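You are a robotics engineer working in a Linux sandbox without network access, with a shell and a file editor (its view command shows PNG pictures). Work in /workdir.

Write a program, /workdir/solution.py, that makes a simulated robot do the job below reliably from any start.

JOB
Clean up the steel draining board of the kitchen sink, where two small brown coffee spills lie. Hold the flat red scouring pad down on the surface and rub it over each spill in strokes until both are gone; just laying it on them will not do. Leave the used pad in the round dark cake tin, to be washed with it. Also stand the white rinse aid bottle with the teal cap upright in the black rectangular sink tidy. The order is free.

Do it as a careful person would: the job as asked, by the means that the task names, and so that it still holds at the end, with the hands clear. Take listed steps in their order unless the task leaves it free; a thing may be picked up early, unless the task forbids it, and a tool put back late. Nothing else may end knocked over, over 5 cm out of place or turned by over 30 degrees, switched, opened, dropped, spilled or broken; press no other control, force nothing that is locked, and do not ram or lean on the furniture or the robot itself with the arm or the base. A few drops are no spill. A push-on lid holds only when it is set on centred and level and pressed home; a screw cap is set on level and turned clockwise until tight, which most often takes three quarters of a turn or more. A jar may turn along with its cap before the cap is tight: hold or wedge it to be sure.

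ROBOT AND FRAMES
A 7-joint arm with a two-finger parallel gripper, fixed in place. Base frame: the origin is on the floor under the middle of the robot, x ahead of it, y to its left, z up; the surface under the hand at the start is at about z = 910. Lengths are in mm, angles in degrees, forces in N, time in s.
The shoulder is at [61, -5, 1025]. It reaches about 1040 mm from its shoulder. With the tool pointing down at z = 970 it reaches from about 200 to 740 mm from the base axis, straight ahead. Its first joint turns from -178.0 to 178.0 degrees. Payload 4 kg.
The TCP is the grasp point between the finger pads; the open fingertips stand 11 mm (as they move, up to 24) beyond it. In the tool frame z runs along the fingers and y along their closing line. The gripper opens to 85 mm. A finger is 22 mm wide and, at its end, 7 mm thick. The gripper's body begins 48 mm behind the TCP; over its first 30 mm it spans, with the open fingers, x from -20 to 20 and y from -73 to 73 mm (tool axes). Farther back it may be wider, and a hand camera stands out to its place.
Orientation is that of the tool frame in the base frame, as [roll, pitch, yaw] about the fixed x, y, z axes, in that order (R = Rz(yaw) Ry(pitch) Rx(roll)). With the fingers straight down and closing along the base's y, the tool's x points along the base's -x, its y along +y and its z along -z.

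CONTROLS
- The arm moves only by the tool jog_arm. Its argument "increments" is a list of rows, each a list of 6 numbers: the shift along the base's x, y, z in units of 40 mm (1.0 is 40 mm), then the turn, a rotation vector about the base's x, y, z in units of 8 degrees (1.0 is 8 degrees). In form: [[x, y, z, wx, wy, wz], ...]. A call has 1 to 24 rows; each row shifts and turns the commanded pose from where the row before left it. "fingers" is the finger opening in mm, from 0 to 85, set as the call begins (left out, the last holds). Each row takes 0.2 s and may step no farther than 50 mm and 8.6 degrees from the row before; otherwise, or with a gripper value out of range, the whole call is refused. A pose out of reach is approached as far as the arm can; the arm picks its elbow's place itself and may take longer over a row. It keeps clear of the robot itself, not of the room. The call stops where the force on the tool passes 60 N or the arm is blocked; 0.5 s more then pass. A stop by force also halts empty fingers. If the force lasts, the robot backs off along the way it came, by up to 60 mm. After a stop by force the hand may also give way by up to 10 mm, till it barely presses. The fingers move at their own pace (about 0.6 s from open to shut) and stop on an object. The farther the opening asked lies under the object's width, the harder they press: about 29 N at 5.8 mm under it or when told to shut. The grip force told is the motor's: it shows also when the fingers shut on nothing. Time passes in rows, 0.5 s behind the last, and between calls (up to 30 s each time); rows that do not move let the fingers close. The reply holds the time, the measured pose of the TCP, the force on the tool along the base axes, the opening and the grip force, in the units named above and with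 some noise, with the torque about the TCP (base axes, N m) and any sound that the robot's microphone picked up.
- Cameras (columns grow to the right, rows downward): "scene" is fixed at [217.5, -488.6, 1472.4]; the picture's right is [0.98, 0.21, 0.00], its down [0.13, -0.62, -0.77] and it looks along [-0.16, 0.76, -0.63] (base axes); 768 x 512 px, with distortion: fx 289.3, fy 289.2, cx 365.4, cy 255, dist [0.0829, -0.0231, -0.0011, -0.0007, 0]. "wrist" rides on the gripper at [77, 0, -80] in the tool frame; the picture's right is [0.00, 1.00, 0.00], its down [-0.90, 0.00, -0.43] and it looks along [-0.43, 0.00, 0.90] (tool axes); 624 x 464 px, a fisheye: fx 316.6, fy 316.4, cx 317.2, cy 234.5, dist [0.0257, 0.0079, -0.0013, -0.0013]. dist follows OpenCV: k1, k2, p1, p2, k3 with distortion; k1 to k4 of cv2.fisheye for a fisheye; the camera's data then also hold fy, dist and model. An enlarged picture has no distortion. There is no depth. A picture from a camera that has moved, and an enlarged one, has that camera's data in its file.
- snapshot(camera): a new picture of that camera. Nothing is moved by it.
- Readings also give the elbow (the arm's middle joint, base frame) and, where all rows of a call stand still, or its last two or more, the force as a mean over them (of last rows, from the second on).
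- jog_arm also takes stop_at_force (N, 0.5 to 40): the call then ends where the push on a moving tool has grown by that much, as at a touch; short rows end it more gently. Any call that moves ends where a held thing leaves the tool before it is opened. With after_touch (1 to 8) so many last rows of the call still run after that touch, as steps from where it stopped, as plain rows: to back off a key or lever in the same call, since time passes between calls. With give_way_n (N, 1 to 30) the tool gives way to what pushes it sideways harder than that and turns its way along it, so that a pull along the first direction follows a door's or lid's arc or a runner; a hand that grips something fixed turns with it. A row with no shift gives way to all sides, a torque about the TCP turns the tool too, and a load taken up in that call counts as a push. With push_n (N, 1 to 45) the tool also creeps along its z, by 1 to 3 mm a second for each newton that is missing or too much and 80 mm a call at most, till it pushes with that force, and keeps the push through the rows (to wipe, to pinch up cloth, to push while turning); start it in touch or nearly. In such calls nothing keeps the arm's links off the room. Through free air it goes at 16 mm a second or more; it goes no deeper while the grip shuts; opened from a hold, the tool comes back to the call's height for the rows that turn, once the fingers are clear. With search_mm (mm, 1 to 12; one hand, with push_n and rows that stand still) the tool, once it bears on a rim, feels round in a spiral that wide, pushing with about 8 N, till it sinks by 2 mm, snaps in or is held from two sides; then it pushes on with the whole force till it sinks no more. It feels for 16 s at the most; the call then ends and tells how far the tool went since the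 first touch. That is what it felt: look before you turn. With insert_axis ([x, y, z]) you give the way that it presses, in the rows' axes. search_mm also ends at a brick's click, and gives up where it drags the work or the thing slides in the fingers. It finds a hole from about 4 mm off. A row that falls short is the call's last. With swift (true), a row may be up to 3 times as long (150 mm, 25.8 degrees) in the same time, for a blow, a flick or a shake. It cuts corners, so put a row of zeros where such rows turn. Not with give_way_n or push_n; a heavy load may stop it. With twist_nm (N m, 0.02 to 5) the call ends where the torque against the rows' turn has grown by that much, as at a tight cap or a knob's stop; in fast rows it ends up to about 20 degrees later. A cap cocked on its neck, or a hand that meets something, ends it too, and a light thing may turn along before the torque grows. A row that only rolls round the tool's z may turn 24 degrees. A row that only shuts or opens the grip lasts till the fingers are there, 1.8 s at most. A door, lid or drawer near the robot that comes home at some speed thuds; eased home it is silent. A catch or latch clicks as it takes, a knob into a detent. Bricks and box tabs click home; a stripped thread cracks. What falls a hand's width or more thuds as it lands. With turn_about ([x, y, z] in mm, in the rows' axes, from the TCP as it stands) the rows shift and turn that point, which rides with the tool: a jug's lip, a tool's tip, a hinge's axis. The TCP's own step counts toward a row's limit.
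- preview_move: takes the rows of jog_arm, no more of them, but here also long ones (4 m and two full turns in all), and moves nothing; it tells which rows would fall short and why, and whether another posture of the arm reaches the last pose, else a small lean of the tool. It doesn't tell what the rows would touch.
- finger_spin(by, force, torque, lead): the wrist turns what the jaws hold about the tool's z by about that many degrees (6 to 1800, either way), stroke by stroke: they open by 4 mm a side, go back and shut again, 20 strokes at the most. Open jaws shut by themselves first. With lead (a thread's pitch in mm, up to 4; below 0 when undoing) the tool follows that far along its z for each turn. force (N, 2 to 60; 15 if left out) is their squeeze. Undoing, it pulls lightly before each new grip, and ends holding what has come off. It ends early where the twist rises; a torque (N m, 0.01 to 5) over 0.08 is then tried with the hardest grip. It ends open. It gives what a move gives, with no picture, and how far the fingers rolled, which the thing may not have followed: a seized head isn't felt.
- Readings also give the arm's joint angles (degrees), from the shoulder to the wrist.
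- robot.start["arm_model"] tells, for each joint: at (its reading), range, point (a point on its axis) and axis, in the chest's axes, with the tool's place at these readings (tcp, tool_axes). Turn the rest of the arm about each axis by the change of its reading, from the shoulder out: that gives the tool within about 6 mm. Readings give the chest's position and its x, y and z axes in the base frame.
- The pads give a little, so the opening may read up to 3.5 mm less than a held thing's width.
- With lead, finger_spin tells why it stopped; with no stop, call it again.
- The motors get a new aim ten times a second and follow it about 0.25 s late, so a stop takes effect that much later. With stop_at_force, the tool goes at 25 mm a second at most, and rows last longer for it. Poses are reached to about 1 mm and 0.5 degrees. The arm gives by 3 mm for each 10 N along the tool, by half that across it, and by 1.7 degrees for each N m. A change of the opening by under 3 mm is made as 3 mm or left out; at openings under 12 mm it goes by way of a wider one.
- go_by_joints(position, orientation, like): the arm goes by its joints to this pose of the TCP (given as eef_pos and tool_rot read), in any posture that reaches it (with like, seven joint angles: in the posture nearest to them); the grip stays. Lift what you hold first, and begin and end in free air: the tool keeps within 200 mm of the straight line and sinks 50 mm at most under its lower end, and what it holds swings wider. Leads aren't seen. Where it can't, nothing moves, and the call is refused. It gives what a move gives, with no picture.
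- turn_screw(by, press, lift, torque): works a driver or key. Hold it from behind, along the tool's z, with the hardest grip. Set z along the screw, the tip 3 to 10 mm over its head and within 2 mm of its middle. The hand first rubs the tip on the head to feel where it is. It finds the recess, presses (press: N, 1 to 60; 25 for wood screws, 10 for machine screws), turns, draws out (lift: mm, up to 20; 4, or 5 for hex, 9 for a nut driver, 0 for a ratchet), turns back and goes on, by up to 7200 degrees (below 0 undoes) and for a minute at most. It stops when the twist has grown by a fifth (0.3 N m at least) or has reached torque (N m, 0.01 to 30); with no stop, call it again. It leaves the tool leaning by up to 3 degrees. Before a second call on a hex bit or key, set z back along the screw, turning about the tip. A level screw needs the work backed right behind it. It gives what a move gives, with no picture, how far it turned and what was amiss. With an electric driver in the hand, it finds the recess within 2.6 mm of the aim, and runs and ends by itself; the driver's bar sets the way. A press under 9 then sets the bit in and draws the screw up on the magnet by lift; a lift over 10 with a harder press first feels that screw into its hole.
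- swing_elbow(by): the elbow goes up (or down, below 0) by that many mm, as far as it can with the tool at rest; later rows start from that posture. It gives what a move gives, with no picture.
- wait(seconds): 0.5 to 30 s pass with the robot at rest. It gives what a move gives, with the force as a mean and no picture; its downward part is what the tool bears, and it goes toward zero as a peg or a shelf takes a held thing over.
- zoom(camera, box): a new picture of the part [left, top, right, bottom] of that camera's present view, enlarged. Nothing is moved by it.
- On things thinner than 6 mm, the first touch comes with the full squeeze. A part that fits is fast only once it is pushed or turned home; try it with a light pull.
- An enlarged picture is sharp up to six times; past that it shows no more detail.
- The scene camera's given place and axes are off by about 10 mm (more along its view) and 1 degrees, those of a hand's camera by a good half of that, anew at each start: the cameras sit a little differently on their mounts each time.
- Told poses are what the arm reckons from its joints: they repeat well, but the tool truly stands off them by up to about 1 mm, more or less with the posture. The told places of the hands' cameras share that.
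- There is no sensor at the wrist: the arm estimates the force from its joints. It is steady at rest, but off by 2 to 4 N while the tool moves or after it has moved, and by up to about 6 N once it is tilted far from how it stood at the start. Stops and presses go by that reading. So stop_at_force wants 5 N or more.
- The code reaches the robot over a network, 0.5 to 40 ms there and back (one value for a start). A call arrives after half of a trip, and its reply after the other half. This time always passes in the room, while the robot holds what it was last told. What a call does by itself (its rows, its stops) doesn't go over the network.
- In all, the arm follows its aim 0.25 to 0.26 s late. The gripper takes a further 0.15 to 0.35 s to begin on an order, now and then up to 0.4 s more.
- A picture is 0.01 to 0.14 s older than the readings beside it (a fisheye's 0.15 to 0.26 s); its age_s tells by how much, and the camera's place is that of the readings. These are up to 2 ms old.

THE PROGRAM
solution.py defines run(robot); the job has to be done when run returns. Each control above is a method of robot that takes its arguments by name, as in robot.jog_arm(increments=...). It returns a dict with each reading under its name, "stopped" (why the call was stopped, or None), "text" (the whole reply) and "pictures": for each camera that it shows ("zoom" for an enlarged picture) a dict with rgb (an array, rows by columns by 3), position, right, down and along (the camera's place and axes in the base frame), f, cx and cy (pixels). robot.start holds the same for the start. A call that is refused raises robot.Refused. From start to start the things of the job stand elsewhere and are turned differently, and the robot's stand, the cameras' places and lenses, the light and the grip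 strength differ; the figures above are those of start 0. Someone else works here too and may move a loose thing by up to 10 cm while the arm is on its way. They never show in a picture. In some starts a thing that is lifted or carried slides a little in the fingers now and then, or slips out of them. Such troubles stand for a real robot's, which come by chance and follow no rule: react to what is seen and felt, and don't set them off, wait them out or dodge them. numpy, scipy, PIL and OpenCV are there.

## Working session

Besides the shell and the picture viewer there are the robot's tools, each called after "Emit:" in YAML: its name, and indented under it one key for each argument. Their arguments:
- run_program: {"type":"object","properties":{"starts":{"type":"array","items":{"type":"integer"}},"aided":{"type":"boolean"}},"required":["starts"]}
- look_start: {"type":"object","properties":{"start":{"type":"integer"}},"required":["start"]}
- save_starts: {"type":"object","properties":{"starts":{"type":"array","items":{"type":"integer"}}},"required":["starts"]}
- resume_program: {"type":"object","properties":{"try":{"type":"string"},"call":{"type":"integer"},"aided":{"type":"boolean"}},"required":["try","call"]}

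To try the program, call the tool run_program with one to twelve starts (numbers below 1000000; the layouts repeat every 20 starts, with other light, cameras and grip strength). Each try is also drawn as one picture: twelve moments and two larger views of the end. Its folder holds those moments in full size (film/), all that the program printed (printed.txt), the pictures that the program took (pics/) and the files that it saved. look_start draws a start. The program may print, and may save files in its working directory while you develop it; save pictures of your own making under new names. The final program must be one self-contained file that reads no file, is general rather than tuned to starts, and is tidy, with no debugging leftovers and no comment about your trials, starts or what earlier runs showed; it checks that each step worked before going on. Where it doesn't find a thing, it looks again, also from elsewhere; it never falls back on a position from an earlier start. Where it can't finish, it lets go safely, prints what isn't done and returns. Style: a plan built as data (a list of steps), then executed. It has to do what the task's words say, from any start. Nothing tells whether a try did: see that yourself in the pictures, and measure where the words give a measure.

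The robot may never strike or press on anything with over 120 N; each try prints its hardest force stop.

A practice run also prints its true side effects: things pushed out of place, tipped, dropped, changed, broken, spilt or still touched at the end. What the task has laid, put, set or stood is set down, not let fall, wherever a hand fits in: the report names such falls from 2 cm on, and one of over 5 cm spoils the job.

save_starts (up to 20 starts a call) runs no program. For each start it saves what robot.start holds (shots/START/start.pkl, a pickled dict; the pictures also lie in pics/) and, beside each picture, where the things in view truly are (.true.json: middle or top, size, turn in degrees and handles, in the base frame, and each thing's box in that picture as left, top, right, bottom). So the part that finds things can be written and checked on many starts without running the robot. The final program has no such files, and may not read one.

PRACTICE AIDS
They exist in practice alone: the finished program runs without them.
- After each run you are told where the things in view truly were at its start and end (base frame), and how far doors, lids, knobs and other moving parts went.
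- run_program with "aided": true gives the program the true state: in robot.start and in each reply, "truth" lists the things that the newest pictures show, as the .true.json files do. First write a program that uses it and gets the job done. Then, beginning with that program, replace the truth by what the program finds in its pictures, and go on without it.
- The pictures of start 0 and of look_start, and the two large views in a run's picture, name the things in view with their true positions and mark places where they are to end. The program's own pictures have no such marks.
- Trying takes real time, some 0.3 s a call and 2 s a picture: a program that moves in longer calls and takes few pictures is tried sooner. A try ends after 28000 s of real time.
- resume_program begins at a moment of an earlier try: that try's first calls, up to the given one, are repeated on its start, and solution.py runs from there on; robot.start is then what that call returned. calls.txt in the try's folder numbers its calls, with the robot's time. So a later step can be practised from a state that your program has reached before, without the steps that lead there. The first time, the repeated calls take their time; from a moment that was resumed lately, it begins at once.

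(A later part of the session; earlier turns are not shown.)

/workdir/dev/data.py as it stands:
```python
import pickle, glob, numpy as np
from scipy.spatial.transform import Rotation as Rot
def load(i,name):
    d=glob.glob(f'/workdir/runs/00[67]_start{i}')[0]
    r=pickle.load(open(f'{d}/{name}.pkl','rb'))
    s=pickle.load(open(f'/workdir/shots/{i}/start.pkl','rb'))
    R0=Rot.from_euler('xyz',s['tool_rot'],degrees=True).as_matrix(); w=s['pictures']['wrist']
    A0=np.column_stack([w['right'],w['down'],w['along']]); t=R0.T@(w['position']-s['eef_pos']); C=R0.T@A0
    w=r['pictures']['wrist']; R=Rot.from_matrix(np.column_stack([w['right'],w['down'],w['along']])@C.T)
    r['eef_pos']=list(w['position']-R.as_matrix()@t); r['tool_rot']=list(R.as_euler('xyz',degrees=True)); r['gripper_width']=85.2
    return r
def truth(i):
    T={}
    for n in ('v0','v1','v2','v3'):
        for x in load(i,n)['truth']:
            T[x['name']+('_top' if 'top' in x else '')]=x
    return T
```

```bash
cd /workdir; cat src/50_arm.py; cat dev/build.sh dev/main.py dev/dbg.py dev/env.py
```

```text
# ---------------------------------------------------------------- moving the arm

class Failed(Exception):
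    """A step did not work out."""


def facing(yaw, tilt=0.0, roll=0.0):
    """Tool axes: fingers down, then leaning by `tilt` towards the heading `yaw`; the camera leads unless rolled."""
    return Rotation.from_euler("ZYZ", [yaw, -tilt, roll], degrees=True).as_matrix() @ np.diag([1.0, -1.0, -1.0])


def bearing(xy):
    """The heading from the shoulder to a place."""
    return float(np.degrees(np.arctan2(xy[1] - SHOULDER[1], xy[0] - SHOULDER[0])))


def least_lean(position, at_least=0.0):
    """The smallest outward lean of the tool with which the arm reaches a place."""
    for lean in np.arange(at_least, 70.0):
        wrist = position - facing(bearing(position), lean)[:, 2] * HAND_LENGTH
        if np.linalg.norm(wrist - SHOULDER) <= WRIST_REACH:
            return float(lean)
    return 70.0


def hand_points(position, axes, opening):
    """Points on the outside of the hand: fingers, knuckles, camera and wrist."""
    half = opening / 2
    boxes = [((-11, 11), (-half - 11, half + 11), (-25, fingertip_length(opening))),
             ((-20, 20), (-half / 2 - 55, half / 2 + 55), (-85, -35)),
             ((-65, 100), (-24, 24), (-130, -68)),
             ((-42, 42), (-42, 42), (-260, -85))]
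    return position + np.vstack([dense_edges(box_corners(*box)) for box in boxes]) @ axes.T


def rows_between(position, axes, to_position, to_axes, step, turn_step=8.0):
    shift = np.asarray(to_position, float) - position
    turn = Rotation.from_matrix(to_axes @ axes.T).as_rotvec(degrees=True)
    count = int(max(1, np.ceil(np.linalg.norm(shift) / step), np.ceil(np.linalg.norm(turn) / turn_step)))
    return [[*(shift / count / 40), *(turn / count / 8)]] * count


class Arm:
    STILL = [0.0] * 6

    def __init__(self, robot):
        self.robot, self.reading, self.mount = robot, robot.start, None

    @property
    def position(self):
        return np.array(self.reading["eef_pos"], float)

    @property
    def axes(self):
        return tool_axes(self.reading)

    @property
    def yaw(self):
        return float(np.degrees(np.arctan2(self.axes[1, 0], self.axes[0, 0])))

    @property
    def opening(self):
        return self.reading["gripper_width"]

    @property
    def force(self):
        return np.array(self.reading["wrist_force"], float)

    def jog(self, rows, **options):
        """Run any number of rows; the reason for a stop, or None."""
        for i in range(0, len(rows), 24):
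            self.reading = self.robot.jog_arm(increments=[[float(x) for x in row] for row in rows[i:i + 24]], **options)
            if self.reading["stopped"]:
                break
        return self.reading["stopped"]

    def follow(self, poses, step=35.0, turn_step=8.0, **options):
        """Pass through poses (position, axes) in one go."""
        rows, here = [], (self.position, self.axes)
        for pose in poses:
            rows += rows_between(*here, *pose, step, turn_step)
            here = (np.asarray(pose[0], float), pose[1])
        return self.jog(rows, **options)

    def move(self, position, axes=None, **options):
        return self.follow([(position, self.axes if axes is None else axes)], **options)

    def shift(self, offset, **options):
        return self.move(self.position + offset, **options)

    def settle(self, rows=2, **options):
        return self.jog([self.STILL] * rows, **options)

    def look(self, camera="wrist"):
        if camera == "wrist":
            self.settle(1)
        reply = {**self.reading, "pictures": self.robot.snapshot(camera=camera)["pictures"]}
        return View(reply, camera, self.mount if camera == "wrist" else None)
cd /workdir; cat src/*.py dev/dbg.py $1 > solution.py
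_run = run
def run(robot):
    _run(Spy(robot))

# ---- development aids
import pickle, builtins
np.set_printoptions(precision=1,suppress=True,linewidth=200)
_log=open('log.txt','w')
def print(*a,**k):
    if len(a)==1: builtins.print(*a,**k)
    builtins.print('##',*a,file=_log,flush=True)
Thing.__repr__=lambda s:f'<{s.xy[0]:.1f},{s.xy[1]:.1f} yaw {s.yaw:.0f} s {s.score:.2f}>'
class Spy:
    def __init__(s,r): s.r=r; s.start=r.start; s.Refused=r.Refused; s.n=0; s.reading=r.start; s.truth={}; s.f=_log
    def __getattr__(s,name):
        def call(**k):
            s.n+=1; l=getattr(s.r,name)(**k)
            for x in l.get('truth') or []: s.truth[x['name']+('_top' if 'top' in x else '')]=x
            if 'eef_pos' in l:
                s.reading=l
                o={a:b for a,b in k.items() if a not in('increments','orientation','like')}
                builtins.print(s.n,name[:3],len(k.get('increments',[])),o or '','t',l['clock'],'p',l['eef_pos'],'r',[round(x) for x in l['tool_rot']],'F',l['wrist_force'],'w',l['gripper_width'],l['grip_force'],'q',[int(q) for q in l['joint angles']],str(l['stopped'])[:60] if l['stopped'] else '',[x[:90] for x in l['text'].split('\n') if 'sound' in x or 'short' in x or 'hear' in x] or '',file=s.f,flush=True)
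            elif l.get('pictures'):
                pickle.dump({**s.reading,'pictures':l['pictures'],'truth':l.get('truth')},open(f'view{s.n:03d}.pkl','wb'))
                builtins.print(s.n,'snap',[(x['name'][:9],x.get('centre'),x.get('corners',x.get('yaw')),x.get('tilt')) for x in l.get('truth') or [] if x['name'] in ('scouring pad','rinse aid bottle','sink tidy','cake tin') and 'top' not in x],file=s.f,flush=True)
            return l
        return call
import sys, time; sys.path.insert(0,'/workdir/dev')
from data import *
for f in sorted(glob.glob('/workdir/src/*.py')): exec(compile(open(f).read(),f,'exec'))
np.set_printoptions(precision=1,suppress=True,linewidth=200)
def sheet(ims,cols,sc=1,out='/workdir/dev/o.png'):
    ims=[cv2.resize(i,None,fx=sc,fy=sc,interpolation=cv2.INTER_AREA if sc<1 else cv2.INTER_CUBIC) for i in ims]
    h=max(i.shape[0] for i in ims); w=max(i.shape[1] for i in ims); rows=(len(ims)+cols-1)//cols
    S=np.zeros((rows*h,cols*w,3),np.uint8)
    for k,i in enumerate(ims):
        S[k//cols*h:k//cols*h+i.shape[0],k%cols*w:k%cols*w+i.shape[1]]=i
        cv2.putText(S,str(k),(k%cols*w+4,k//cols*h+16),0,.55,(255,0,255),2)
    cv2.imwrite(out,S[...,::-1])
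import os
_M={}
def views_of(run): return sorted(int(f[4:7]) for f in os.listdir(f'/workdir/runs/{run}') if f.startswith('view'))
def raw(run,n): return pickle.load(open(f'/workdir/runs/{run}/view{n:03d}.pkl','rb'))
def mount_of(run):
    if run not in _M: _M[run]=fit_mount([View(raw(run,n)) for n in views_of(run)[:3]])[0]
    return _M[run]
def V(run,n):
    v=View(raw(run,n),mount=mount_of(run))
    if 25<v.opening<34 and v.reply['grip_force']>10:
        top=v.tcp[2]+19
        v.clear[v.covered_by(cylinder_points(v.tcp[:2],29,top-171,top-35))]=False
        v.clear[v.covered_by(cylinder_points(v.tcp[:2],19,top-35,top))]=False
    return v
def true_pose(r,name):
    for x in r['truth'] or []:
        if x['name']==name and 'centre' in x:
            c=np.array(x['centre'][:2])
            return np.r_[c-27*heading(x['yaw']),x['yaw']] if name=='sink tidy' else np.r_[c+[0,1],0]
```

```bash
cd /workdir; cat src/60_job.py
```

```text
# ---------------------------------------------------------------- the job

TRAVEL_Z = 1135.0        # the TCP clears everything on the counter at this height
GRIP_HEIGHT = 152.0      # of the TCP over the bottle's foot: the fingers take the cap and neck
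CARRY_FOOT_Z = 942.0     # the bottle's foot on its way over the counter
RUB_YAW = -90.0          # the hand over the pad: fingers one behind the other, camera to the right
RUB_OPENING, RUB_FORCE, RUB_STROKES = 50.0, 10.0, 7
PINCH_OFFSET, PINCH_FORCE = 17.0, 12.0

OVERVIEW = (np.array([560.0, 140.0, 1220.0]), facing(0, 25))
SINK_VIEWS = [OVERVIEW, ([650, 30, 1190], facing(0, 25)), ([640, 240, 1190], facing(15, 25))]
SPARE_SINK_VIEWS = [([480, -60, 1230], facing(-10, 35)), ([480, 300, 1230], facing(10, 35))]
COUNTER_VIEWS = [([330, 330, 1200], facing(52, 48)), ([540, 400, 1200], facing(42, 45)),
                 ([330, 520, 1200], facing(65, 40)), ([170, 380, 1200], facing(78, 45))]


class Job:
    """What is known of the things, and the actions that the plan is made of."""

    def __init__(self, robot):
        self.arm = Arm(robot)
        self.tin = self.tidy = self.bottle = self.pad = None
        self.spills, self.stains = [], []
        self.bottle_lean, self.cap_in_hand = 42.0, None

    # ---- looking round

    def rise(self):
        if self.arm.position[2] < TRAVEL_Z - 5:
            self.arm.move(at_height(self.arm.position, TRAVEL_Z))

    def look_from(self, position, axes, **options):
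        self.arm.move(position, axes, **options)
        return self.arm.look()

    def unfold(self):
        """Bring the hand over the sink with its camera leading, so that the last joint can turn both ways."""
        arm = self.arm
        arm.move(at_height(arm.position, 1230), fingers=85)
        angles = Rotation.from_matrix(OVERVIEW[1]).as_euler("xyz", degrees=True)
        arm.reading = arm.robot.go_by_joints(position=OVERVIEW[0].tolist(), orientation=angles.tolist(),
                                             like=[-15, 15, 0, 70, 0, 70, -15])
        if np.linalg.norm(arm.position - OVERVIEW[0]) > 20:
            raise Failed("the hand did not get over the sink")

    def survey(self):
        """Calibrate the hand camera, then find the tin and the tidy."""
        views = [self.look_from(*pose) for pose in SINK_VIEWS]
        self.arm.mount = fit_mount(views)[0]
        views = [View(view.reply, mount=self.arm.mount) for view in views]
        if not self.note_fixtures(views):
            if not self.note_fixtures([self.look_from(*pose) for pose in SPARE_SINK_VIEWS]):
                raise Failed("the cake tin or the sink tidy is not to be seen")

    def note_fixtures(self, views):
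        """Update the places of the tin and the tidy; whether both showed."""
        tin = find_tin(views)
        self.tin = tin or self.tin
        tidy = find_tidy(views, self.tin)
        self.tidy = tidy or self.tidy
        print("fixtures", tin, tidy)
        return bool(tin and tidy)

    def clearance(self, points):
        """The least distance of the points from the tin, the tidy, its tray and the bottle in it."""
        xy, z, tidy = points[:, :2], points[:, 2], self.tidy
        tray = tidy.xy + heading(tidy.yaw) * TIDY_TRAY / 2
        prisms = [(np.linalg.norm(xy - self.tin.xy, axis=1) - TIN_RADIUS, TIN_RIM_Z),
                  (box_distance(xy, tidy.xy, tidy.yaw, TIDY_HALF), TIDY_RIM_Z),
                  (box_distance(xy, tray, tidy.yaw, [TIDY_TRAY / 2, TIDY_HALF[1] + 1]), TIDY_FLOOR_Z + 8)]
        if self.bottle:
            prisms.append((np.linalg.norm(xy - self.bottle.xy, axis=1) - BOTTLE_RADIUS, self.bottle.z + BOTTLE_HEIGHT))
        return min(np.maximum(beside, z - top).min() for beside, top in prisms)

    # ---- the bottle

    def bottle_pose(self, xy, foot_z):
        return at_height(xy, foot_z + GRIP_HEIGHT), facing(bearing(xy), self.bottle_lean)

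    def bottle_in_tidy(self, bottle):
        return box_distance(bottle.xy, self.tidy.xy, self.tidy.yaw, TIDY_HALF) < -BOTTLE_RADIUS / 2

    def seek_bottle(self):
        self.rise()
        for pose in COUNTER_VIEWS + SINK_VIEWS[::-1]:
            self.bottle = find_bottle(self.look_from(*pose, fingers=85))
            if self.bottle:
                return
        raise Failed("the bottle is not to be seen")

    def grip_bottle(self):
        """Come down over the cap in stages, checking its place at each, and shut the fingers on it."""
        arm = self.arm
        for _ in range(4):
            self.bottle_lean = max(least_lean(at_height(xy, z + GRIP_HEIGHT), 42.0) for xy, z in
                                   ((self.bottle.xy, COUNTER_Z + 130), (self.tidy.xy, TIDY_RIM_Z + 30)))
            for height, leeway in ((130, 25), (50, 12), (0, 3.5)):
                aim = self.bottle
                gently = {} if height else {"stop_at_force": 8}
                stopped = arm.move(*self.bottle_pose(aim.xy, aim.z + height), **gently)
                self.bottle = find_bottle(arm.look())
                print("bottle", height, self.bottle)
                if stopped or not self.bottle or np.linalg.norm(self.bottle.xy - aim.xy) > leeway:
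                    break
            else:
                arm.settle(5, fingers=0)
                if not CAP_RADIUS * 2 - 8 < arm.opening < CAP_RADIUS * 2 + 5:
                    raise Failed("the fingers did not shut on the cap")
                self.cap_in_hand = self.cap_offset(arm.look())
                return
            arm.move(at_height(arm.position, aim.z + GRIP_HEIGHT + 130))
            self.bottle = self.bottle or find_bottle(arm.look())
            if not self.bottle:
                self.seek_bottle()
        raise Failed("the hand did not get round the cap")

    def cap_offset(self, view):
        """The cap's middle in the tool frame."""
        caps = [(cap - view.tcp) @ view.tool for cap in find_caps(view)]
        print("caps", caps)
        return next((cap for cap in caps if np.linalg.norm(cap) < 45), None)

    def carry(self, poses, **options):
        """Move with a thing in the fingers, which must still be there afterwards."""
        stopped = self.arm.follow(poses, **options)
        if stopped or self.arm.opening < 0.8:
            raise Failed(f"the carrying broke off: {stopped or 'the fingers are empty'}")

    def look_past_bottle(self):
        view = self.arm.look()
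        top = view.tcp[2] - GRIP_HEIGHT + BOTTLE_HEIGHT
        view.clear[view.covered_by(cylinder_points(view.tcp[:2], BOTTLE_RADIUS + 3, top - BOTTLE_HEIGHT, top - 35))] = False
        view.clear[view.covered_by(cylinder_points(view.tcp[:2], CAP_RADIUS + 3, top - 35, top))] = False
        return view

    def carry_bottle(self):
        """Keep low over the counter and the board, then lift in front of the tidy."""
        start = self.arm.position[:2]
        self.bottle = None
        lane = min(self.tin.xy[0] - TIN_RADIUS, self.tidy.xy[0] - 90) - BOTTLE_RADIUS - 45
        route = np.vstack([np.linspace(start, [lane, start[1]], 3),
                           np.linspace([lane, start[1]], [lane, self.tidy.xy[1]], 5)[1:]])
        self.carry([self.bottle_pose(start, CARRY_FOOT_Z)], step=10)
        self.cap_offset(self.arm.look())
        self.carry([self.bottle_pose(xy, CARRY_FOOT_Z) for xy in route[1:]], step=30)
        self.cap_offset(self.arm.look())
        self.carry([self.bottle_pose(route[-1], TIDY_RIM_Z + 30)], step=25)

    def set_down_bottle(self):
        """Lower the bottle into the middle of the tidy until it stands, and let go."""
        arm = self.arm
        self.note_fixtures([self.look_past_bottle()])
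        xy = self.tidy.xy
        self.carry([self.bottle_pose(xy, TIDY_RIM_Z + 30)], step=25)
        self.cap_offset(arm.look())
        stopped = arm.move(*self.bottle_pose(xy, TIDY_FLOOR_Z + 25), stop_at_force=7)
        stopped = stopped or arm.move(*self.bottle_pose(xy, TIDY_FLOOR_Z - 12), step=3, stop_at_force=5)
        foot_z = arm.position[2] - GRIP_HEIGHT
        print("foot", foot_z, stopped)
        if not stopped or foot_z > TIDY_FLOOR_Z + 28:
            raise Failed("the bottle did not come to stand on the tidy's floor")
        self.note_fixtures([self.look_past_bottle()])
        arm.settle(4, fingers=70)
        arm.shift([0, 0, 90], step=20)

    def check_bottle(self):
        self.bottle = find_bottle(self.arm.look(), TIDY_FLOOR_Z)
        print("bottle", self.bottle)
        if not (self.bottle and self.bottle_in_tidy(self.bottle)):
            raise Failed("the bottle does not stand in the tidy")

    # ---- the pad

    def rub_clearance(self, xy, tool_yaw, pad_yaw, opening=RUB_OPENING):
        """The room left round the hand and the pad, with the hand pressing on the pad's middle."""
        hand = hand_points(at_height(xy, BOARD_Z + 25), facing(tool_yaw), opening)
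        pad = at_height(box_outline(PAD_HALF, 6, 0)[0] @ turned(pad_yaw).T + xy, BOARD_Z)
        return self.clearance(hand), self.clearance(pad)

    def seek_pad(self):
        self.rise()
        for pose in SINK_VIEWS + SPARE_SINK_VIEWS:
            view = self.look_from(*pose, fingers=85)
            self.pad = find_pad(view)
            if self.pad:
                return view
        raise Failed("the pad is not to be seen")

    def touch_pad(self, grasp, opening, force):
        """Set the fingertips on the pad, checking its place on the way; `grasp` gives the hand's xy and yaw for it."""
        arm = self.arm
        for _ in range(4):
            xy, yaw = grasp(self.pad)
            if arm.position[2] > 1040 or np.linalg.norm(arm.position[:2] - xy) > 40 or abs(arm.yaw - yaw) > 15:
                self.rise()
                arm.move(at_height(xy, TRAVEL_Z), facing(yaw), fingers=opening)
            for z, leeway in ((1030, 25), (962, 10), (None, 8)):
                aim = self.pad
                if z:
                    blocked = arm.move(at_height(xy, z), facing(yaw), fingers=opening)
                else:
                    blocked = not arm.move(at_height(xy, BOARD_Z), facing(yaw), step=4, stop_at_force=5)
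                self.pad = find_pad(arm.look())
                print("pad", z, self.pad)
                if blocked or not self.pad:
                    break
                shift, turn = self.pad.xy - aim.xy, wrap(self.pad.yaw - aim.yaw, 180)
                if np.linalg.norm(shift) > leeway or abs(turn) > leeway:
                    break
                xy, yaw = xy + shift, yaw + turn
            else:
                arm.settle(4, push_n=force)
                return
            self.rise()
            self.pad = find_pad(arm.look())
            if not self.pad:
                self.seek_pad()
        raise Failed("the fingers did not get onto the pad")

    def slide_pad(self, stations):
        """Drag the pressed pad through places (xy, tool yaw)."""
        z = self.arm.position[2]
        stopped = self.arm.follow([(at_height(xy, z), facing(yaw)) for xy, yaw in stations],
                                  step=20, turn_step=5, push_n=RUB_FORCE)
        if stopped:
            raise Failed(f"the rubbing broke off: {stopped}")

    def board_area(self):
        ys = [self.tin.xy[1], self.tidy.xy[1]]
        return (SINK_AREA[0][0] + 20, max(self.tin.xy[0], self.tidy.xy[0])), (min(ys) - 170, max(ys) + 110)

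    def seek_spills(self):
        """Find the spills, as far as the pad lets them show."""
        self.rise()
        (near, far), (right, left) = area = self.board_area()
        views = [self.look_from([near + 50, y, 1170], facing(0, 25), fingers=85)
                 for y in np.linspace(right + 150, left - 150, 3)]
        self.note_fixtures(views)
        self.pad = find_pad(views[1])
        self.spills = self.spills or find_stains(views, area, 0.35, 200)[:2]
        print("spills", [(s.min(0), s.max(0)) for s in self.spills], self.pad)
        if not self.spills:
            raise Failed("no spill is to be seen")
        if not self.pad:
            self.seek_pad()

    def parking_place(self):
        """A place for the pad between the spills."""
        middles = [spill.mean(0) for spill in self.spills]
        y = np.mean(middles, 0)[1] if len(middles) > 1 else (self.tin.xy[1] + self.tidy.xy[1]) / 2
        places = [np.array([np.mean(middles, 0)[0] - back, y]) for back in range(10, 60, 5)]
        return max(places, key=lambda xy: min(20, *self.rub_clearance(xy, RUB_YAW, 90, 85)))

    def parking_route(self, pad, first_yaws):
        """The roomiest stations (xy, tool yaw) that bring the pad to its parking place, long side along the board."""
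        park, least_turn = self.parking_place(), wrap(90 - pad.yaw, 180)
        routes = []
        for first_yaw, turn, back in itertools.product(first_yaws, least_turn + np.array([0, -180, 180]), range(0, 70, 10)):
            last_yaw, pivot = first_yaw + turn, park - [back, 0]
            if abs(turn) > 125 or not -155 < last_yaw < 20:
                continue
            corner = np.array([min(pad.xy[0], pivot[0]), pad.xy[1]])
            route = [(pad.xy, first_yaw), (corner, first_yaw), (pivot, first_yaw), (pivot, last_yaw), (park, last_yaw)]
            states = [np.r_[xy, yaw] for xy, yaw in route]
            hand, edge = np.array([self.rub_clearance(state[:2], state[2], pad.yaw + state[2] - first_yaw)
                                   for a, b in zip(states, states[1:]) for state in np.linspace(a, b, 6)]).T
            room = min(hand.min(), 20) + min(edge.min(), 15) + min(edge[12:].min(), 18)
            effort = back + abs(turn) + (abs(first_yaw - RUB_YAW) + abs(last_yaw - RUB_YAW)) / 2
            routes.append((room - effort / 50, route))
        if not routes:
            raise Failed("the wrist cannot turn the pad from here")
        print("route", max(routes, key=lambda route: route[0]))
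        return max(routes, key=lambda route: route[0])[1]

    def park_pad(self):
        """Slide the pad between the spills and turn it along the board, unless it lies so already."""
        arm = self.arm
        for _ in range(3):
            if np.linalg.norm(self.pad.xy - self.parking_place()) < 15 and abs(wrap(self.pad.yaw - 90, 180)) < 12:
                return
            self.touch_pad(lambda pad: self.parking_route(pad, range(-135, -20, 22))[0], RUB_OPENING, RUB_FORCE)
            self.slide_pad(self.parking_route(Thing(arm.position[:2], self.pad.yaw), [arm.yaw])[1:])
            self.pad = find_pad(self.look_from(at_height(arm.position, 1030), arm.axes))
            if not self.pad:
                self.seek_pad()
        raise Failed("the pad did not follow the fingers")

    def inspect_board(self):
        """Look closely for brown on the board."""
        self.rise()
        spots = np.vstack(self.spills)
        (near, right), (far, left) = spots.min(0), spots.max(0)
        area = (near - 50, far + 40), (right - 90, left + 90)
        views = [self.look_from([near - 50, y, 1120], facing(0, 25), fingers=85) for y in np.linspace(right + 30, left - 30, 3)]
        self.stains = find_stains(views, area, 0.12, 60)
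        self.pad = find_pad(views[1]) or self.pad
        print("stains", [(s.min(0), s.max(0), len(s) * 4) for s in self.stains], self.pad)

    def scour(self):
        """Rub to and fro over each stain, then slide the pad back between them."""
        park = self.parking_place()
        self.touch_pad(lambda pad: (pad.xy, RUB_YAW + wrap(pad.yaw - RUB_YAW, 180)), RUB_OPENING, RUB_FORCE)
        for stain in self.stains:
            x, y = (stain.min(0) + stain.max(0)) / 2
            outward = 1 if y > park[1] else -1
            ends = (y - 60 * outward, y + 25 * outward)
            sweep = np.linspace(park[1], ends[1], 8)
            lane = max((x - back for back in range(0, 45, 3)),
                       key=lambda x: min(12, *(min(self.rub_clearance([x, y], RUB_YAW, 90)) for y in sweep)))
            print("lane", lane, x, ends)
            self.slide_pad([([lane, y], RUB_YAW) for y in (park[1], *ends * RUB_STROKES)] + [([lane, park[1]], RUB_YAW)])
            pad = find_pad(self.arm.look())
            print("pad", pad, self.arm.position)
            if not pad or np.linalg.norm(pad.xy - self.arm.position[:2]) > 25:
                raise Failed("the pad did not follow the fingers")
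        self.slide_pad([(park, RUB_YAW)])

    def clean_board(self):
        self.inspect_board()
        for _ in range(3):
            if not self.stains:
                return
            self.park_pad()
            self.scour()
            self.inspect_board()
        if self.stains:
            raise Failed("some brown is left on the board")

    def pinch_pad(self):
        """One finger presses on the pad, the other takes its near edge, and they fold it up between them."""
        def grasp(pad):
            yaw = RUB_YAW + wrap(pad.yaw - RUB_YAW, 180)
            return pad.xy - heading(yaw + 90) * PINCH_OFFSET, yaw

        arm = self.arm
        self.touch_pad(grasp, 85, PINCH_FORCE)
        arm.settle(6, push_n=PINCH_FORCE, fingers=0)
        self.carry([(arm.position + [0, 0, 40], arm.axes)], step=10)
        print("pinch", arm.opening)

    def tin_pose(self, back, z):
        """The hand over the tin, so far short of its middle, leaning as little as the reach allows."""
        course = bearing(self.tin.xy)
        position = at_height(self.tin.xy - heading(course) * back, z)
        return position, facing(course, least_lean(position, 12.0), RUB_YAW)

    def carry_pad(self):
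        arm = self.arm
        self.carry([(at_height(arm.position, 1020), arm.axes)], step=15)
        arm.look()
        before = self.tin_pose(TIN_RADIUS + 110, 1020)
        self.carry([before, (at_height(before[0], 1100), before[1])], step=25)
        self.tin = find_tin([arm.look()]) or self.tin
        print("tin", self.tin)
        self.carry([self.tin_pose(32, 1100)], step=25)
        arm.look()

    def lay_pad(self):
        arm = self.arm
        self.carry([self.tin_pose(32, 1010)], step=15)
        arm.look()
        arm.move(*self.tin_pose(32, TIN_FLOOR_Z + 30), stop_at_force=8)
        arm.look()
        arm.settle(4, fingers=40)
        arm.look()
        arm.follow([self.tin_pose(32, 1010), self.tin_pose(32, TRAVEL_Z)], step=15)

    def check_pad(self):
        view = self.look_from(at_height(self.tin.xy - [90, 0], 1170), facing(0, 30), fingers=85)
        self.tin = find_tin([view]) or self.tin
        red = blobs(red_mask(view) & view.clear, 1500)
        inside = view.covered_by(cylinder_points(self.tin.xy, TIN_RADIUS, TIN_RIM_Z, TIN_RIM_Z))
        if not red or (red[0] & inside).sum() < 0.97 * red[0].sum():
            raise Failed("the pad does not lie in the tin")

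    def withdraw(self):
        self.rise()
        self.look_from(*OVERVIEW, fingers=85)

    def let_go(self):
        """Set down whatever is held, open the fingers and lift the hand."""
        arm = self.arm
        if arm.reading["grip_force"] > 2 and arm.opening > 0.8:
            arm.move(at_height(arm.position, BOARD_Z + 30), stop_at_force=6)
        arm.settle(4, fingers=max(60.0, min(arm.opening, 85.0)))
        self.rise()


# ---------------------------------------------------------------- the plan

@dataclass
class Step:
    goal: str
    actions: list
    tries: int = 3
    vital: bool = False


def build_plan(job):
    return [
        Step("find the cake tin and the sink tidy", [job.unfold, job.survey], tries=2, vital=True),
        Step("stand the rinse aid bottle in the sink tidy",
             [job.seek_bottle, job.grip_bottle, job.carry_bottle, job.set_down_bottle, job.check_bottle]),
        Step("scour the spills off the draining board", [job.seek_spills, job.park_pad, job.clean_board]),
        Step("leave the pad in the cake tin",
             [job.seek_pad, job.park_pad, job.pinch_pad, job.carry_pad, job.lay_pad, job.check_pad]),
        Step("draw the hand back", [job.withdraw], tries=1),
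    ]


def attempt(step, job, errors):
    """Run a step's actions, from the first again after a failure; the last failure, or None."""
    failure = None
    for _ in range(step.tries):
        try:
            for action in step.actions:
                action()
            return None
        except errors as error:
            failure = error
            print(f"{step.goal}: {error}")
            job.let_go()
    return failure


def run(robot):
    job = Job(robot)
    plan, undone = build_plan(job), []
    for index, step in enumerate(plan):
        if attempt(step, job, (Failed, robot.Refused)):
            undone += plan[index:] if step.vital else [step]
            if step.vital:
                break
    print("\n".join(f"Not done: {step.goal}" for step in undone) or "The job is done.")
```

View /workdir/start0/pics/000_scene.png

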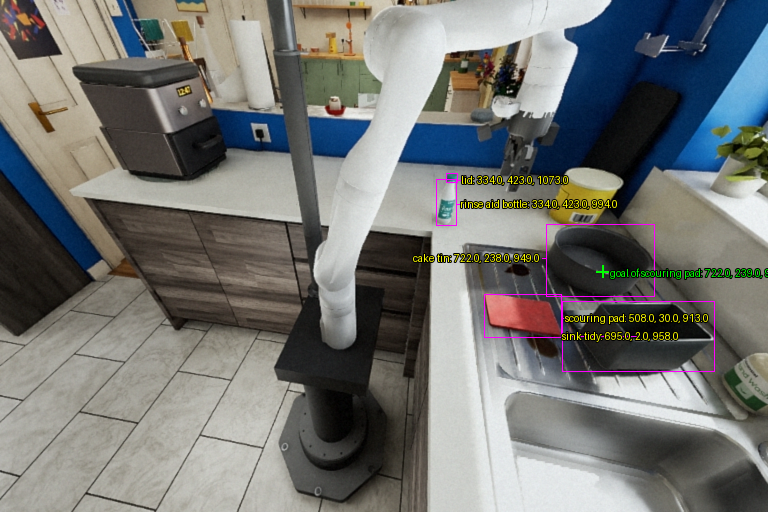

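```bash
cd /workdir; ls runs runs/012* | head -80; cat dev/t12.py dev/t13.py dev/data.py dev/v2.py
```

```text
runs:
002_start0
003_start0
004_start0
005_start0
006_start0
006_start1
006_start2
006_start3
006_start4
006_start5
006_start6
006_start7
006_start8
006_start9
007_start10
007_start11
007_start12
007_start13
007_start14
007_start15
007_start16
007_start17
007_start18
007_start19
008_start0
009_start0
010_start0
011_start0
012_start1
012_start10
012_start13
012_start16
012_start17
012_start19
012_start2
012_start3
012_start5
012_start6
012_start8
012_start9

runs/012_start1:
calls.txt
film
film.png
log.txt
pics
printed.txt
solution.py
view005.pkl
view008.pkl
view011.pkl
view014.pkl
view017.pkl
view020.pkl
view023.pkl
view026.pkl
view029.pkl
view032.pkl
view035.pkl
view038.pkl
view042.pkl
view046.pkl
view050.pkl
view053.pkl
view056.pkl
view059.pkl
view062.pkl
view065.pkl
view068.pkl
view071.pkl
view074.pkl
view077.pkl
view084.pkl
view087.pkl
view090.pkl
view093.pkl
view096.pkl
view099.pkl
exec(open('/workdir/dev/env.py').read())
from multiprocessing import Pool
def job(run):
    ns=views_of(run); out=[]
    vs={n:V(run,n) for n in ns if n<60}
    held=[n for n in vs if vs[n].opening<34]
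    sets=[ns[:3]]+[[n] for n in ns[:3]]+[[n] for n in held[2:6]]+[[held[-1]+4]]
    for S in sets:
        if S[0] not in vs: continue
        W=[vs[n] for n in S]; line=f'{run} {S} '
        for name,ves in (('sink tidy',TIDY),('cake tin',TIN)):
            tp=true_pose(W[0].reply,name)
            if tp is None: line+=' | none'; continue
            t=time.time(); f=find_vessel(W,ves); t=time.time()-t
            loc=fit_vessel(W,ves,tp); seen=vessel_match(W,ves,tp)[1]
            rng=np.random.default_rng(0); wrong=[]
            for k in range(6):
                q=tp+np.r_[rng.uniform(25,100)*heading(rng.uniform(0,360)),0]; w=fit_vessel(W,ves,q)
                if np.linalg.norm(w.xy-tp[:2])>12: wrong.append(w.score)
            e=f.xy-tp[:2]; bad=np.linalg.norm(e)>10 or (ves is TIDY and abs(wrap(f.yaw-tp[2]))>8)
            line+=f' | seen {seen:.2f} loc {loc.score:.2f} {loc.xy-tp[:2]} wrong {max(wrong):.2f} glob {f.score:.2f}'+(f' BAD {e} {wrap(f.yaw-tp[2]):.0f}' if bad else '')
        out.append(line)
    return '\n'.join(out)
runs=[os.path.basename(d) for d in sorted(glob.glob('/workdir/runs/012_*'))]
t=time.time()
with Pool(os.cpu_count()) as p: print('\n'.join(p.map(job,runs)))
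print(time.time()-t,os.cpu_count())
exec(open('/workdir/dev/env.py').read())
runs=[os.path.basename(d) for d in sorted(glob.glob('/workdir/runs/012_*'))]
data=[]
for run in runs:
    ns=views_of(run)
    W=[V(run,n) for n in ns[:3]]; data.append((W,true_pose(W[0].reply,'cake tin')))
for r in (104.5,105.5,106.5):
  for z in (982,984,986):
    row=[]
    for w in (4,5.5,7):
        ves=Vessel(circles(r,r-w),circles(r-1.5),z,(0,))
        F=[fit_vessel(W,ves,tp+[2,1,0]) for W,tp in data[:10]]
        E=np.array([f.xy-tp[:2] for f,(W,tp) in zip(F,data)])
        row.append(f'{np.mean([f.score for f in F]):.2f} {E.mean(0)} {E.std(0)}')
    print(r,z,' | '.join(row))
import builtins
M=pickle.load(open('/workdir/dev/mounts.pkl','rb'))
for i in range(20):
    m=M[i]; m=m[0] if isinstance(m,tuple) else m
    vs=[View(load(i,n),mount=m) for n in ('v0','v1','v2')]
    T=truth(i); tp=true_pose({'truth':[T['sink tidy']]},'sink tidy')
    f=find_vessel(vs,TIDY); S=[]
    print=lambda *a: S.append(a[1])
    y=tray_side(vs,f); print=builtins.print
    g=find_vessel(vs,TIN)
    print(i,f'{f.score:.2f}',f.xy-tp[:2],round(wrap(y-tp[2])),tp[2],np.round(S[0],2).tolist(),f'tin {g.score:.2f}',g.xy-T['cake tin']['centre'][:2])
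import pickle, glob, numpy as np
from scipy.spatial.transform import Rotation as Rot
def load(i,name):
    d=glob.glob(f'/workdir/runs/00[67]_start{i}')[0]
    r=pickle.load(open(f'{d}/{name}.pkl','rb'))
    s=pickle.load(open(f'/workdir/shots/{i}/start.pkl','rb'))
    R0=Rot.from_euler('xyz',s['tool_rot'],degrees=True).as_matrix(); w=s['pictures']['wrist']
    A0=np.column_stack([w['right'],w['down'],w['along']]); t=R0.T@(w['position']-s['eef_pos']); C=R0.T@A0
    w=r['pictures']['wrist']; R=Rot.from_matrix(np.column_stack([w['right'],w['down'],w['along']])@C.T)
    r['eef_pos']=list(w['position']-R.as_matrix()@t); r['tool_rot']=list(R.as_euler('xyz',degrees=True)); r['gripper_width']=85.2
    return r
def truth(i):
    T={}
    for n in ('v0','v1','v2','v3'):
        for x in load(i,n)['truth']:
            T[x['name']+('_top' if 'top' in x else '')]=x
    return T
import sys,glob,pickle
exec(open('/workdir/dev/env.py').read())
cols,sc=int(sys.argv[1]),float(sys.argv[2])
ims=[]
for a in sys.argv[3:]:
    run,s,n=a.split(':')
    r=pickle.load(open(f'/workdir/runs/{int(run):03d}_start{s}/view{int(n):03d}.pkl','rb')); im=list(r['pictures'].values())[0]['rgb'].copy()
    cv2.putText(im,a,(40,30),0,.8,(255,255,0),2); ims.append(im)
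sheet(ims,cols,sc)
```

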